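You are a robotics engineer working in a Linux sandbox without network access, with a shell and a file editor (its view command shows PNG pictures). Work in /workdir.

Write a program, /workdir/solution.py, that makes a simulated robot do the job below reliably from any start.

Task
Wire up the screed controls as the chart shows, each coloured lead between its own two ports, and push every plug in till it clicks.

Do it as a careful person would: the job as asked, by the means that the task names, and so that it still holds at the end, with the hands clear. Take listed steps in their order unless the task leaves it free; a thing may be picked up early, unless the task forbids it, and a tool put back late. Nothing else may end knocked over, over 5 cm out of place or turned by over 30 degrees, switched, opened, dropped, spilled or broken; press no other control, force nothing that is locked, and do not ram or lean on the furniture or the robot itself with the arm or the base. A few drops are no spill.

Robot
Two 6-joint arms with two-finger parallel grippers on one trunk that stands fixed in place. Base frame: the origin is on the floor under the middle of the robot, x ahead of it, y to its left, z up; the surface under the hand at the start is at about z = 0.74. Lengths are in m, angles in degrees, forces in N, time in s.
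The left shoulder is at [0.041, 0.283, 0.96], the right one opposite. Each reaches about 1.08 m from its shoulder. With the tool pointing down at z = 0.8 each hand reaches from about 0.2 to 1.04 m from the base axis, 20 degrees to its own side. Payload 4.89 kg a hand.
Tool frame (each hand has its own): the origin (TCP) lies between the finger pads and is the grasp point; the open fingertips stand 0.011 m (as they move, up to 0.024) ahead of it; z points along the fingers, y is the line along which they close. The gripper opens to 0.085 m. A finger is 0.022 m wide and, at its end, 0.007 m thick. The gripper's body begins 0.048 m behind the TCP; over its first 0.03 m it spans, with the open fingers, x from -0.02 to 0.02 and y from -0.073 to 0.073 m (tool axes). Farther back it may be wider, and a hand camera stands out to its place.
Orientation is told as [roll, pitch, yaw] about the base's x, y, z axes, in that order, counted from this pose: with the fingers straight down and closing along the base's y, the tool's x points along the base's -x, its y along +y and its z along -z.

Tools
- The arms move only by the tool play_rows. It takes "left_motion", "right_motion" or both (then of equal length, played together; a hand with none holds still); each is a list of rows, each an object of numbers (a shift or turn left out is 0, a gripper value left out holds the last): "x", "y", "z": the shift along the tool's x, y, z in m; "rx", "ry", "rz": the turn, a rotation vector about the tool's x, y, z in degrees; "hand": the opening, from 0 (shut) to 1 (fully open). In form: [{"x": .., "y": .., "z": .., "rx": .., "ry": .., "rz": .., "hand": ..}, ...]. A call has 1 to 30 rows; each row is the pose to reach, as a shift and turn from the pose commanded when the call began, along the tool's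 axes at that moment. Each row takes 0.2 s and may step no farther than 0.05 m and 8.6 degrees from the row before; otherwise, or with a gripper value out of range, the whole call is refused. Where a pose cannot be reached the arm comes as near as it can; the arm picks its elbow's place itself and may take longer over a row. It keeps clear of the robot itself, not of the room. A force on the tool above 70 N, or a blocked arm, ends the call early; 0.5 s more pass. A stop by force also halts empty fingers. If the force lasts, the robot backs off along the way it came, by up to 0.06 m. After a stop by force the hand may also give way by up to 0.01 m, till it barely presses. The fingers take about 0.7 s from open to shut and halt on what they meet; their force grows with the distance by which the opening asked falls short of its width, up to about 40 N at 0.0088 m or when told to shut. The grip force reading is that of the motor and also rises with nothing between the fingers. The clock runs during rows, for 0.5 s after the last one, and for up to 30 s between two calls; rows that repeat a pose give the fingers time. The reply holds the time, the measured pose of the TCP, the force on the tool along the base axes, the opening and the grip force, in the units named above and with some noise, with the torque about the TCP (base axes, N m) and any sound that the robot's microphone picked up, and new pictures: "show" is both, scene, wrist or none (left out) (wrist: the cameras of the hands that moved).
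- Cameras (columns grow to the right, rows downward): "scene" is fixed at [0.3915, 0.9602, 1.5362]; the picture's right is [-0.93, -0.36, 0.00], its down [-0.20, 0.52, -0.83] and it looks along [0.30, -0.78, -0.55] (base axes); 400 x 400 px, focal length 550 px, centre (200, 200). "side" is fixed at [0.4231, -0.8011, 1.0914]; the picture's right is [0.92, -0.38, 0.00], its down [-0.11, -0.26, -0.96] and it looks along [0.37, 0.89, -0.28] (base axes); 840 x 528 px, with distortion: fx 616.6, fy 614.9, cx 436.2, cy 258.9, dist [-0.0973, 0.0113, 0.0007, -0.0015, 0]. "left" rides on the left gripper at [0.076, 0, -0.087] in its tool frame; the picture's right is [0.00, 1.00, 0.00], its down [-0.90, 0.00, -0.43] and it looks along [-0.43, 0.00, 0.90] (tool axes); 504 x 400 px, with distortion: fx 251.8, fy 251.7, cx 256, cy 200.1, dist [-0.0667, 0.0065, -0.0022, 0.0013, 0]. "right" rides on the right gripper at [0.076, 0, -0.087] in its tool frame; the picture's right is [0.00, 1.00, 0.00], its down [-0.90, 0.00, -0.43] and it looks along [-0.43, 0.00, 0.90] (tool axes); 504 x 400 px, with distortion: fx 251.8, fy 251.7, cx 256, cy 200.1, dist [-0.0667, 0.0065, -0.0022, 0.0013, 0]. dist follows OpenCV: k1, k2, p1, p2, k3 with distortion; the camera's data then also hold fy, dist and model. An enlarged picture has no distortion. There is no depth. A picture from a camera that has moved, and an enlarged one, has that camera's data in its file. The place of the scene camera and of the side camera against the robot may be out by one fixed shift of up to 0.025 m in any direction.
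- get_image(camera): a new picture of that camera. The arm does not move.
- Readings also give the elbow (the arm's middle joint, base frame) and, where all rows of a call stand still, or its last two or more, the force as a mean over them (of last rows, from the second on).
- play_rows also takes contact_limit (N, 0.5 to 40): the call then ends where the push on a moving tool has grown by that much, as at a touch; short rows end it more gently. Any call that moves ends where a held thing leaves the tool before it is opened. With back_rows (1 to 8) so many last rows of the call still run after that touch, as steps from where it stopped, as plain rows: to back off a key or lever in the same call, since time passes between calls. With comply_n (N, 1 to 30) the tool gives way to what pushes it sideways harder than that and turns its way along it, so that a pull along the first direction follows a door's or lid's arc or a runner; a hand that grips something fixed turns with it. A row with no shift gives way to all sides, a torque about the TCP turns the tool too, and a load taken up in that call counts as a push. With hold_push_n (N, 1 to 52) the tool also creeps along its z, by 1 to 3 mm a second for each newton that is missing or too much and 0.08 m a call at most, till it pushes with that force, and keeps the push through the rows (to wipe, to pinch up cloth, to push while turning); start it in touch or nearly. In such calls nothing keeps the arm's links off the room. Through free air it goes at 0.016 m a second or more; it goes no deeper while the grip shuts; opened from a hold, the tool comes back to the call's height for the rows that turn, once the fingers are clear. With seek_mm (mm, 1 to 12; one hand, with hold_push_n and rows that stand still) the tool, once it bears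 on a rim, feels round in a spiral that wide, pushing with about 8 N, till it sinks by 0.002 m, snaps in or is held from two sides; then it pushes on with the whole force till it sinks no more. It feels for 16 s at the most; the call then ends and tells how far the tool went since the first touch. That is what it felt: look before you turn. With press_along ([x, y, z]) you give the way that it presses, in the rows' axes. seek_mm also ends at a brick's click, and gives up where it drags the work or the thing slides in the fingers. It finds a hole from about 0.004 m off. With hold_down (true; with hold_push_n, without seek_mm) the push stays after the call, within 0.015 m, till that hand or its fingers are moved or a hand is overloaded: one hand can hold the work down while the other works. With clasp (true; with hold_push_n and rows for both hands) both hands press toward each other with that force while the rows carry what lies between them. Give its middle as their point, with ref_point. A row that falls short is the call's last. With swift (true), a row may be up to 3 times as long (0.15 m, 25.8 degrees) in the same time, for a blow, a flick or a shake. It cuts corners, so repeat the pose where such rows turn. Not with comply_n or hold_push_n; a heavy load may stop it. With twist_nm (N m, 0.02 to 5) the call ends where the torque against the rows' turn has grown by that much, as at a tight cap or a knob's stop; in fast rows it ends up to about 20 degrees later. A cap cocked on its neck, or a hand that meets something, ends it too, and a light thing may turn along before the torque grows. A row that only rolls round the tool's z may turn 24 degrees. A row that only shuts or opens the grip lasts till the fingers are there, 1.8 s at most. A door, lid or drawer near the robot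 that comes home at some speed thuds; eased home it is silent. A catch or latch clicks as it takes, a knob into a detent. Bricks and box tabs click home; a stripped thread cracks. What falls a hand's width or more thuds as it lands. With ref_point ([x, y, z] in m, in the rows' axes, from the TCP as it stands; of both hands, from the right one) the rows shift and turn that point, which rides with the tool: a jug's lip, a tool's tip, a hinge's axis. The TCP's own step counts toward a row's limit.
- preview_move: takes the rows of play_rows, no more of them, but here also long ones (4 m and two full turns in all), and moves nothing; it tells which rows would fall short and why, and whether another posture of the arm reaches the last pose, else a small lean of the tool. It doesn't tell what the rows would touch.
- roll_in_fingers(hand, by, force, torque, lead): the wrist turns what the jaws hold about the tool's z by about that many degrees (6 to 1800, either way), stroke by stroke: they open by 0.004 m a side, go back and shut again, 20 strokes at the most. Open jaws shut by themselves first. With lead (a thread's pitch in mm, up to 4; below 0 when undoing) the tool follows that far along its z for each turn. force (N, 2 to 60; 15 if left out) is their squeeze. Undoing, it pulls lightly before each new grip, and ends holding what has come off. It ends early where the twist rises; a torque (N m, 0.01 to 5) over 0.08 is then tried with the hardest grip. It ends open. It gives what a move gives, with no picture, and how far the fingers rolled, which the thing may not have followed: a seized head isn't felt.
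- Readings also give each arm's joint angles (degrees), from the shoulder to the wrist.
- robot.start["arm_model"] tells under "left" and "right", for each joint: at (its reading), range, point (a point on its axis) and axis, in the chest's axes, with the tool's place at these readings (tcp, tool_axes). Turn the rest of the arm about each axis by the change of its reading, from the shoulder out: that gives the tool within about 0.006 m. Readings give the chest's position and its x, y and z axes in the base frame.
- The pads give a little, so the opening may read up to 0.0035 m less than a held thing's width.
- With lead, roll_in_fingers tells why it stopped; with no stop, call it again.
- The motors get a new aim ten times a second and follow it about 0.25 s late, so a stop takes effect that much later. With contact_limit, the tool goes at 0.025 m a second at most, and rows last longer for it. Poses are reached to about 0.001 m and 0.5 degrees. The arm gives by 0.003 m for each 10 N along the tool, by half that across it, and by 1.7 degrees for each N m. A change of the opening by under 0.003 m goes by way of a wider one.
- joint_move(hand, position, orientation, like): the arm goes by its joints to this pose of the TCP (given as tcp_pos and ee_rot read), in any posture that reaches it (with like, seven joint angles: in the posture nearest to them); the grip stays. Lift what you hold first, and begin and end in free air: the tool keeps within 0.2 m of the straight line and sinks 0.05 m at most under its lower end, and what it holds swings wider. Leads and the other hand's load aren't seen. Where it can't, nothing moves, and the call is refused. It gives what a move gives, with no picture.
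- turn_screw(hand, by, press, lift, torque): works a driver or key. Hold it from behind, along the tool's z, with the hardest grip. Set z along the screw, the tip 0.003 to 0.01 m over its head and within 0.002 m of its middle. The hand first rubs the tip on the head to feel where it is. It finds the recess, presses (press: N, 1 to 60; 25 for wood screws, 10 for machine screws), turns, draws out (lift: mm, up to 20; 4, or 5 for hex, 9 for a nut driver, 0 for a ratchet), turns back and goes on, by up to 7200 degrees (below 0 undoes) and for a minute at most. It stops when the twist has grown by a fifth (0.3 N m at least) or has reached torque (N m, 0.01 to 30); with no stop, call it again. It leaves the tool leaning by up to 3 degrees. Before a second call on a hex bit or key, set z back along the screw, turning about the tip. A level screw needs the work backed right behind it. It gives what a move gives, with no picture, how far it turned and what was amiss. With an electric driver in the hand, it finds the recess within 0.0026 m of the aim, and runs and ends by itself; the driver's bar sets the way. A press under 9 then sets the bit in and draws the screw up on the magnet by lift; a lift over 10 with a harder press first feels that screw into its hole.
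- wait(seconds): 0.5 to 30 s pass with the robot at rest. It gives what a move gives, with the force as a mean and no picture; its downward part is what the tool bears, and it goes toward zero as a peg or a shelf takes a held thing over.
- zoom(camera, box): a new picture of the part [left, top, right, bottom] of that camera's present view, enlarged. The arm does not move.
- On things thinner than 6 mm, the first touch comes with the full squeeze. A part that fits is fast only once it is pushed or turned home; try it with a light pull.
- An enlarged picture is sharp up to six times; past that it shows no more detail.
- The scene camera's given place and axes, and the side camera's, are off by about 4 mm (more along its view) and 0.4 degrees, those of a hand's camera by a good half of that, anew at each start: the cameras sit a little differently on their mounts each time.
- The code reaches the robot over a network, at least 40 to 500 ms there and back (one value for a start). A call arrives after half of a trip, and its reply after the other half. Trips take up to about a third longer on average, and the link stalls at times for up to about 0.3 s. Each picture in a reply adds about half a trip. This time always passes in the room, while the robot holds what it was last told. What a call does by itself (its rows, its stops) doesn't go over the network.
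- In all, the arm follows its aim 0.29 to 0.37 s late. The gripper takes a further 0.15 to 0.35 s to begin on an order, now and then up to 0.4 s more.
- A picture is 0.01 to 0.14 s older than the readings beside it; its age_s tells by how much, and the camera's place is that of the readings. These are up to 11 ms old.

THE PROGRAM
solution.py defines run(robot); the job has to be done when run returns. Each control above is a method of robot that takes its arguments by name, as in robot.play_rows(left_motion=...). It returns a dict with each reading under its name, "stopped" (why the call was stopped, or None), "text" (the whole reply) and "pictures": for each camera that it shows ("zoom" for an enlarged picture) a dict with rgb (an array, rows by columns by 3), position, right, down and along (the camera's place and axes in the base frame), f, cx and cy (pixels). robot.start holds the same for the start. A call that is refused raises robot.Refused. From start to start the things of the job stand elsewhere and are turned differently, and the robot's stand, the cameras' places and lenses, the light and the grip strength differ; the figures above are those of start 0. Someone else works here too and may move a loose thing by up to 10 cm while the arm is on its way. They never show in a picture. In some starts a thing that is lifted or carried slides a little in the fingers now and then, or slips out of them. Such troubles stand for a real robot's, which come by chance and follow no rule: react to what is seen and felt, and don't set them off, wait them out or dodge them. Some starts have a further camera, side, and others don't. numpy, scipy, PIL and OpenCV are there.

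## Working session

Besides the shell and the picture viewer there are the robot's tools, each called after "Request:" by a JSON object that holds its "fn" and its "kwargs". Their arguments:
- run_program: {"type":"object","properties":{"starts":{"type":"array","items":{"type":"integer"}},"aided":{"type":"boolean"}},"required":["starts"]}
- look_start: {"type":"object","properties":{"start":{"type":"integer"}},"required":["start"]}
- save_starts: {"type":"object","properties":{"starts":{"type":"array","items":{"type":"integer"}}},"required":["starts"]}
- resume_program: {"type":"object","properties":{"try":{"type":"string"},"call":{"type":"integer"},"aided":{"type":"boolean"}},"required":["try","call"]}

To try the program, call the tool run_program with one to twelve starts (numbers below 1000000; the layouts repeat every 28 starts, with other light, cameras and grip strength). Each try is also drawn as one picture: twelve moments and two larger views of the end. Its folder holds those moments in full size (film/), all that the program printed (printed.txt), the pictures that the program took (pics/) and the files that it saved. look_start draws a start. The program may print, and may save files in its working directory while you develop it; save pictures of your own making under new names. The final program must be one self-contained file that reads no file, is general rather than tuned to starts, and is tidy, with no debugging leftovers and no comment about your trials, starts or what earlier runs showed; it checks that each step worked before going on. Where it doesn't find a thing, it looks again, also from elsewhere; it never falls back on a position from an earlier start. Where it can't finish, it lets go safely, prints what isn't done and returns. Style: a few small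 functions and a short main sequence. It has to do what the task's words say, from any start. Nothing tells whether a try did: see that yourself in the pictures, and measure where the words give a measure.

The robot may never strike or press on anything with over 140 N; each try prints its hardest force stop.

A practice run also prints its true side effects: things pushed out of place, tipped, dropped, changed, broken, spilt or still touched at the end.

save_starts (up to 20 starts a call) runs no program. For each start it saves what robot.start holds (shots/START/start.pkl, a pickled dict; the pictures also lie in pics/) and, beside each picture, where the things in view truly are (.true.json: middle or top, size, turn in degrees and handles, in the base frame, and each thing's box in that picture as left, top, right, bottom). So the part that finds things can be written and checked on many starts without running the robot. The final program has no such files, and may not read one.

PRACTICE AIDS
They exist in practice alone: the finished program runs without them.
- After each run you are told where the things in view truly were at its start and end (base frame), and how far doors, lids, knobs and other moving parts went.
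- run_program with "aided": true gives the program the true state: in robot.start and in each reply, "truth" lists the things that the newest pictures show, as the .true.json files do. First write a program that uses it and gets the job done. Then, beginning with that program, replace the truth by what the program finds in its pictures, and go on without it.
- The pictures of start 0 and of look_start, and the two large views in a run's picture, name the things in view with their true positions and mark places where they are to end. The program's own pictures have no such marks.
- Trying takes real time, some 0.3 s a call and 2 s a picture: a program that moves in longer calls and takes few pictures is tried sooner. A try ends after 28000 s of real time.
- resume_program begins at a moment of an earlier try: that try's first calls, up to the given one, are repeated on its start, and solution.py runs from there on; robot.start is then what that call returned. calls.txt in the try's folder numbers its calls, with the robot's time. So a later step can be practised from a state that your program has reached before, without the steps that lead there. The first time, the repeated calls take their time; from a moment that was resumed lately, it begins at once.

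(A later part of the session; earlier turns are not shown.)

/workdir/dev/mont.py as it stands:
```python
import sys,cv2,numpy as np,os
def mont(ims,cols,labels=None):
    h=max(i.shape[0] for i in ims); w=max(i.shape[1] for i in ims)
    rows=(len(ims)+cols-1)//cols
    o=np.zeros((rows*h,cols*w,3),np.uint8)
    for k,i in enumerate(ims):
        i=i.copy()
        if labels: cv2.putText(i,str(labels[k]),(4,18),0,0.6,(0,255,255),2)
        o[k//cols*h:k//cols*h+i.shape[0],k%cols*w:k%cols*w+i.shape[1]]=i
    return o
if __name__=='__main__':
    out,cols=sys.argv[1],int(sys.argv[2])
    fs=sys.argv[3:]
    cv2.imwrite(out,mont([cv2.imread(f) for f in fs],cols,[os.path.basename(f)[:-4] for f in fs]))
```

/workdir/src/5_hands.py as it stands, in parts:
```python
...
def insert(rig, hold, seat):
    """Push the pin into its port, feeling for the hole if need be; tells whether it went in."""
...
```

Request:
{"fn": "run_program", "kwargs": {"starts": [364012,420041,476105,553778,656792,756053,868082,980055]}}

```text
start 364012: the program ran to its end; ended at 861 s after 392 calls; force stops 0; side effects: none; picture: runs/021_start364012/film.png
truly, at the start (base frame, m): red lead middle [0.659, -0.148, 0.743]; red plug middle [0.768, -0.161, 0.747], turned -115.0 degrees; red plug middle [0.767, -0.188, 0.747], turned -96.0 degrees; yellow lead middle [0.709, 0.34, 0.743]; yellow plug middle [0.82, 0.386, 0.747], turned -86.0 degrees; yellow plug middle [0.825, 0.31, 0.747], turned -86.0 degrees; blue lead middle [0.71, -0.048, 0.743]; blue plug middle [0.81, 0.015, 0.747], turned -79.0 degrees; blue plug middle [0.829, -0.058, 0.747], turned -76.0 degrees; green lead middle [0.713, 0.215, 0.743]; green plug middle [0.831, 0.232, 0.747], turned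 -100.0 degrees; green plug middle [0.818, 0.158, 0.747], turned -100.0 degrees; purple lead middle [0.627, -0.302, 0.743]; purple plug middle [0.734, -0.25, 0.747], turned -83.0 degrees; purple plug middle [0.743, -0.325, 0.747], turned -83.0 degrees
truly, at the end (base frame, m): red lead middle [0.769, 0.028, 0.756]; red plug middle [0.875, 0.11, 0.776], turned -90.0 degrees; red plug middle [0.875, -0.055, 0.776], turned -90.0 degrees; yellow lead middle [0.775, 0.111, 0.759]; yellow plug middle [0.875, 0.22, 0.776], turned -90.0 degrees; yellow plug middle [0.875, 0.001, 0.776], turned -90.0 degrees; blue lead middle [0.764, -0.157, 0.759]; blue plug middle [0.875, -0.111, 0.776], turned -90.0 degrees; blue plug middle [0.875, -0.2, 0.776], turned -90.0 degrees; green lead middle [0.764, 0.329, 0.759]; green plug middle [0.875, 0.375, 0.776], turned -90.0 degrees; green plug middle [0.875, 0.28, 0.776], turned -90.0 degrees; purple lead middle [0.764, -0.311, 0.759]; purple plug middle [0.875, -0.26, 0.776], turned -90.0 degrees; purple plug middle [0.875, -0.36, 0.776], turned -90.0 degrees
All ten plugs have clicked into their ports.

start 420041: the program ran to its end; ended at 771 s after 395 calls; force stops 0; side effects: none; picture: runs/021_start420041/film.png
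truly, at the start (base frame, m): red lead middle [0.715, -0.195, 0.743]; red plug middle [0.819, -0.135, 0.747], turned -79.0 degrees; red plug middle [0.833, -0.21, 0.747], turned -79.0 degrees; yellow lead middle [0.67, 0.142, 0.745]; yellow plug middle [0.784, 0.178, 0.747], turned -91.0 degrees; yellow plug middle [0.783, 0.103, 0.747], turned -93.0 degrees; blue lead middle [0.663, -0.041, 0.743]; blue plug middle [0.77, 0.01, 0.747], turned -83.0 degrees; blue plug middle [0.779, -0.065, 0.747], turned -83.0 degrees; green lead middle [0.729, 0.108, 0.743]; green plug middle [0.844, 0.139, 0.747], turned -93.0 degrees; green plug middle [0.84, 0.063, 0.747], turned -93.0 degrees; purple lead middle [0.648, -0.352, 0.743]; purple plug middle [0.744, -0.281, 0.747], turned -72.0 degrees; purple plug middle [0.767, -0.354, 0.747], turned -72.0 degrees
truly, at the end (base frame, m): red lead middle [0.769, -0.021, 0.756]; red plug middle [0.874, 0.06, 0.775], turned -89.0 degrees; red plug middle [0.875, -0.104, 0.776], turned -91.0 degrees; yellow lead middle [0.775, 0.062, 0.76]; yellow plug middle [0.875, 0.17, 0.776], turned -90.0 degrees; yellow plug middle [0.875, -0.048, 0.776], turned -90.0 degrees; blue lead middle [0.764, -0.205, 0.759]; blue plug middle [0.875, -0.161, 0.776], turned -90.0 degrees; blue plug middle [0.875, -0.25, 0.777], turned -90.0 degrees; green lead middle [0.764, 0.279, 0.759]; green plug middle [0.875, 0.325, 0.776], turned -90.0 degrees; green plug middle [0.875, 0.23, 0.776], turned -90.0 degrees; purple lead middle [0.764, -0.359, 0.759]; purple plug middle [0.875, -0.31, 0.776], turned -90.0 degrees; purple plug middle [0.875, -0.41, 0.776], turned -90.0 degrees
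All ten plugs have clicked into their ports.

start 476105: the program ran to its end; ended at 1081 s after 415 calls; force stops 0; side effects: none; picture: runs/021_start476105/film.png
truly, at the start (base frame, m): red lead middle [0.646, -0.227, 0.743]; red plug middle [0.73, -0.143, 0.747], turned -64.0 degrees; red plug middle [0.764, -0.211, 0.747], turned -64.0 degrees; yellow lead middle [0.719, 0.291, 0.743]; yellow plug middle [0.829, 0.335, 0.747], turned -87.0 degrees; yellow plug middle [0.834, 0.259, 0.747], turned -87.0 degrees; blue lead middle [0.718, -0.009, 0.743]; blue plug middle [0.837, -0.009, 0.747], turned -108.0 degrees; blue plug middle [0.814, -0.081, 0.747], turned -108.0 degrees; green lead middle [0.64, 0.05, 0.745]; green plug middle [0.741, 0.112, 0.747], turned -76.0 degrees; green plug middle [0.759, 0.04, 0.747], turned -78.0 degrees; purple lead middle [0.706, -0.413, 0.743]; purple plug middle [0.815, -0.364, 0.747], turned -85.0 degrees; purple plug middle [0.821, -0.44, 0.747], turned -85.0 degrees
truly, at the end (base frame, m): red lead middle [0.768, -0.021, 0.759]; red plug middle [0.875, 0.06, 0.776], turned -90.0 degrees; red plug middle [0.874, -0.105, 0.777], turned -91.0 degrees; yellow lead middle [0.775, 0.061, 0.758]; yellow plug middle [0.875, 0.17, 0.776], turned -90.0 degrees; yellow plug middle [0.875, -0.049, 0.776], turned -90.0 degrees; blue lead middle [0.764, -0.203, 0.757]; blue plug middle [0.875, -0.161, 0.776], turned -90.0 degrees; blue plug middle [0.875, -0.25, 0.776], turned -90.0 degrees; green lead middle [0.764, 0.279, 0.758]; green plug middle [0.875, 0.325, 0.776], turned -90.0 degrees; green plug middle [0.875, 0.23, 0.776], turned -90.0 degrees; purple lead middle [0.764, -0.361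, 0.758]; purple plug middle [0.875, -0.31, 0.776], turned -90.0 degrees; purple plug middle [0.875, -0.41, 0.776], turned -90.0 degrees
All ten plugs have clicked into their ports.

start 553778: the program ran to its end; ended at 897 s after 379 calls; force stops 0; side effects: none; picture: runs/021_start553778/film.png
truly, at the start (base frame, m): red lead middle [0.695, 0.015, 0.743]; red plug middle [0.813, 0.007, 0.747], turned -114.0 degrees; red plug middle [0.784, -0.064, 0.747], turned -112.0 degrees; yellow lead middle [0.65, 0.463, 0.743]; yellow plug middle [0.769, 0.455, 0.747], turned -112.0 degrees; yellow plug middle [0.74, 0.385, 0.747], turned -112.0 degrees; blue lead middle [0.644, 0.105, 0.745]; blue plug middle [0.759, 0.142, 0.747], turned -87.0 degrees; blue plug middle [0.755, 0.076, 0.748], turned -87.0 degrees; green lead middle [0.621, 0.2, 0.743]; green plug middle [0.712, 0.277, 0.747], turned -68.0 degrees; green plug middle [0.74, 0.207, 0.747], turned -68.0 degrees; purple lead middle [0.71, -0.206, 0.743]; purple plug middle [0.83, -0.209, 0.747], turned -110.0 degrees; purple plug middle [0.803, -0.281, 0.747], turned -110.0 degrees
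truly, at the end (base frame, m): red lead middle [0.769, 0.127, 0.757]; red plug middle [0.875, 0.21, 0.776], turned -89.0 degrees; red plug middle [0.875, 0.045, 0.776], turned -90.0 degrees; yellow lead middle [0.775, 0.212, 0.76]; yellow plug middle [0.875, 0.32, 0.776], turned -90.0 degrees; yellow plug middle [0.875, 0.101, 0.776], turned -90.0 degrees; blue lead middle [0.764, -0.053, 0.759]; blue plug middle [0.875, -0.011, 0.776], turned -90.0 degrees; blue plug middle [0.874, -0.1, 0.777], turned -91.0 degrees; green lead middle [0.764, 0.429, 0.759]; green plug middle [0.875, 0.475, 0.776], turned -90.0 degrees; green plug middle [0.874, 0.38, 0.776], turned -90.0 degrees; purple lead middle [0.764, -0.208, 0.758]; purple plug middle [0.875, -0.16, 0.776], turned -90.0 degrees; purple plug middle [0.875, -0.26, 0.776], turned -90.0 degrees
All ten plugs have clicked into their ports.

start 656792: the program ran to its end; ended at 1033 s after 420 calls; force stops 0; side effects: none; picture: runs/021_start656792/film.png
truly, at the start (base frame, m): red lead middle [0.638, -0.126, 0.745]; red plug middle [0.74, -0.065, 0.747], turned -75.0 degrees; red plug middle [0.755, -0.138, 0.747], turned -77.0 degrees; yellow lead middle [0.669, 0.312, 0.743]; yellow plug middle [0.769, 0.377, 0.747], turned -76.0 degrees; yellow plug middle [0.788, 0.304, 0.747], turned -76.0 degrees; blue lead middle [0.676, -0.036, 0.743]; blue plug middle [0.763, 0.056, 0.747], turned -61.0 degrees; blue plug middle [0.787, -0.022, 0.747], turned -58.0 degrees; green lead middle [0.703, 0.176, 0.743]; green plug middle [0.815, 0.217, 0.747], turned -88.0 degrees; green plug middle [0.817, 0.141, 0.747], turned -88.0 degrees; purple lead middle [0.715, -0.214, 0.743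]; purple plug middle [0.827, -0.172, 0.747], turned -88.0 degrees; purple plug middle [0.829, -0.248, 0.747], turned -88.0 degrees
truly, at the end (base frame, m): red lead middle [0.768, 0.029, 0.76]; red plug middle [0.875, 0.11, 0.777], turned -90.0 degrees; red plug middle [0.874, -0.055, 0.777], turned -91.0 degrees; yellow lead middle [0.775, 0.111, 0.758]; yellow plug middle [0.875, 0.22, 0.776], turned -90.0 degrees; yellow plug middle [0.875, 0.001, 0.776], turned -90.0 degrees; blue lead middle [0.764, -0.154, 0.757]; blue plug middle [0.875, -0.111, 0.776], turned -90.0 degrees; blue plug middle [0.875, -0.2, 0.776], turned -90.0 degrees; green lead middle [0.764, 0.329, 0.759]; green plug middle [0.875, 0.375, 0.776], turned -90.0 degrees; green plug middle [0.875, 0.28, 0.776], turned -90.0 degrees; purple lead middle [0.764, -0.311, 0.758]; purple plug middle [0.875, -0.26, 0.776], turned -90.0 degrees; purple plug middle [0.875, -0.36, 0.776], turned -90.0 degrees
All ten plugs have clicked into their ports.

start 756053: the program ran to its end; ended at 923 s after 419 calls; force stops 0; side effects: none; picture: runs/021_start756053/film.png
truly, at the start (base frame, m): red lead middle [0.691, -0.183, 0.743]; red plug middle [0.786, -0.112, 0.747], turned -72.0 degrees; red plug middle [0.81, -0.185, 0.747], turned -72.0 degrees; yellow lead middle [0.621, 0.232, 0.743]; yellow plug middle [0.72, 0.3, 0.747], turned -74.0 degrees; yellow plug middle [0.74, 0.227, 0.747], turned -74.0 degrees; blue lead middle [0.705, 0.025, 0.743]; blue plug middle [0.822, 0.058, 0.747], turned -96.0 degrees; blue plug middle [0.814, -0.017, 0.747], turned -96.0 degrees; green lead middle [0.617, 0.124, 0.743]; green plug middle [0.734, 0.146, 0.747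], turned -98.0 degrees; green plug middle [0.724, 0.071, 0.747], turned -98.0 degrees; purple lead middle [0.679, -0.294, 0.743]; purple plug middle [0.789, -0.246, 0.747], turned -85.0 degrees; purple plug middle [0.795, -0.322, 0.747], turned -85.0 degrees
truly, at the end (base frame, m): red lead middle [0.768, 0.029, 0.759]; red plug middle [0.875, 0.11, 0.776], turned -90.0 degrees; red plug middle [0.874, -0.055, 0.777], turned -91.0 degrees; yellow lead middle [0.775, 0.111, 0.758]; yellow plug middle [0.875, 0.22, 0.776], turned -90.0 degrees; yellow plug middle [0.875, 0.001, 0.776], turned -90.0 degrees; blue lead middle [0.764, -0.16, 0.757]; blue plug middle [0.875, -0.111, 0.776], turned -90.0 degrees; blue plug middle [0.875, -0.2, 0.776], turned -90.0 degrees; green lead middle [0.764, 0.326, 0.759]; green plug middle [0.875, 0.375, 0.776], turned -90.0 degrees; green plug middle [0.875, 0.28, 0.776], turned -90.0 degrees; purple lead middle [0.764, -0.309, 0.758]; purple plug middle [0.875, -0.26, 0.776], turned -90.0 degrees; purple plug middle [0.875, -0.36, 0.776], turned -90.0 degrees
All ten plugs have clicked into their ports.

start 868082: the program ran to its end; ended at 857 s after 386 calls; force stops 0; side effects: none; picture: runs/021_start868082/film.png
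truly, at the start (base frame, m): red lead middle [0.719, -0.232, 0.743]; red plug middle [0.802, -0.148, 0.747], turned -64.0 degrees; red plug middle [0.836, -0.216, 0.747], turned -64.0 degrees; yellow lead middle [0.583, 0.283, 0.741]; yellow plug middle [0.702, 0.289, 0.747], turned -106.0 degrees; yellow plug middle [0.682, 0.216, 0.747], turned -106.0 degrees; blue lead middle [0.695, -0.05, 0.743]; blue plug middle [0.796, 0.015, 0.747], turned -76.0 degrees; blue plug middle [0.814, -0.059, 0.747], turned -76.0 degrees; green lead middle [0.613, 0.046, 0.743]; green plug middle [0.69, 0.136, 0.747], turned -59.0 degrees; green plug middle [0.729, 0.071, 0.747], turned -59.0 degrees; purple lead middle [0.712, -0.351, 0.743]; purple plug middle [0.808, -0.279, 0.747], turned -72.0 degrees; purple plug middle [0.831, -0.352, 0.747], turned -72.0 degrees
truly, at the end (base frame, m): red lead middle [0.768, 0.029, 0.759]; red plug middle [0.875, 0.11, 0.776], turned -90.0 degrees; red plug middle [0.874, -0.055, 0.777], turned -91.0 degrees; yellow lead middle [0.775, 0.112, 0.758]; yellow plug middle [0.875, 0.22, 0.776], turned -90.0 degrees; yellow plug middle [0.875, 0.001, 0.775], turned -90.0 degrees; blue lead middle [0.764, -0.152, 0.757]; blue plug middle [0.875, -0.111, 0.776], turned -90.0 degrees; blue plug middle [0.875, -0.2, 0.776], turned -90.0 degrees; green lead middle [0.764, 0.327, 0.759]; green plug middle [0.875, 0.375, 0.776], turned -90.0 degrees; green plug middle [0.875, 0.28, 0.776], turned -90.0 degrees; purple lead middle [0.764, -0.312, 0.759]; purple plug middle [0.875, -0.26, 0.776], turned -90.0 degrees; purple plug middle [0.875, -0.36, 0.776], turned -90.0 degrees
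All ten plugs have clicked into their ports.

start 980055: the program ran to its end; ended at 872 s after 373 calls; force stops 0; side effects: none; picture: runs/021_start980055/film.png
truly, at the start (base frame, m): red lead middle [0.729, -0.175, 0.743]; red plug middle [0.841, -0.135, 0.747], turned -89.0 degrees; red plug middle [0.842, -0.211, 0.747], turned -89.0 degrees; yellow lead middle [0.641, 0.232, 0.743]; yellow plug middle [0.757, 0.273, 0.747], turned -87.0 degrees; yellow plug middle [0.752, 0.199, 0.747], turned -89.0 degrees; blue lead middle [0.668, -0.019, 0.743]; blue plug middle [0.78, 0.027, 0.747], turned -89.0 degrees; blue plug middle [0.781, -0.049, 0.747], turned -89.0 degrees; green lead middle [0.604, 0.125, 0.743]; green plug middle [0.72, 0.098, 0.747], turned -121.0 degrees; green plug middle [0.682, 0.036, 0.747], turned -122.0 degrees; purple lead middle [0.659, -0.406, 0.743]; purple plug middle [0.757, -0.338, 0.747], turned -74.0 degrees; purple plug middle [0.778, -0.411, 0.747], turned -74.0 degrees
truly, at the end (base frame, m): red lead middle [0.768, -0.021, 0.757]; red plug middle [0.875, 0.06, 0.776], turned -90.0 degrees; red plug middle [0.875, -0.105, 0.776], turned -90.0 degrees; yellow lead middle [0.775, 0.06, 0.76]; yellow plug middle [0.875, 0.17, 0.776], turned -90.0 degrees; yellow plug middle [0.875, -0.049, 0.776], turned -90.0 degrees; blue lead middle [0.764, -0.211, 0.759]; blue plug middle [0.875, -0.161, 0.776], turned -90.0 degrees; blue plug middle [0.875, -0.25, 0.777], turned -91.0 degrees; green lead middle [0.764, 0.278, 0.759]; green plug middle [0.875, 0.325, 0.776], turned -90.0 degrees; green plug middle [0.875, 0.23, 0.776], turned -90.0 degrees; purple lead middle [0.764, -0.36,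 0.759]; purple plug middle [0.875, -0.31, 0.776], turned -90.0 degrees; purple plug middle [0.875, -0.41, 0.776], turned -90.0 degrees
All ten plugs have clicked into their ports.
```

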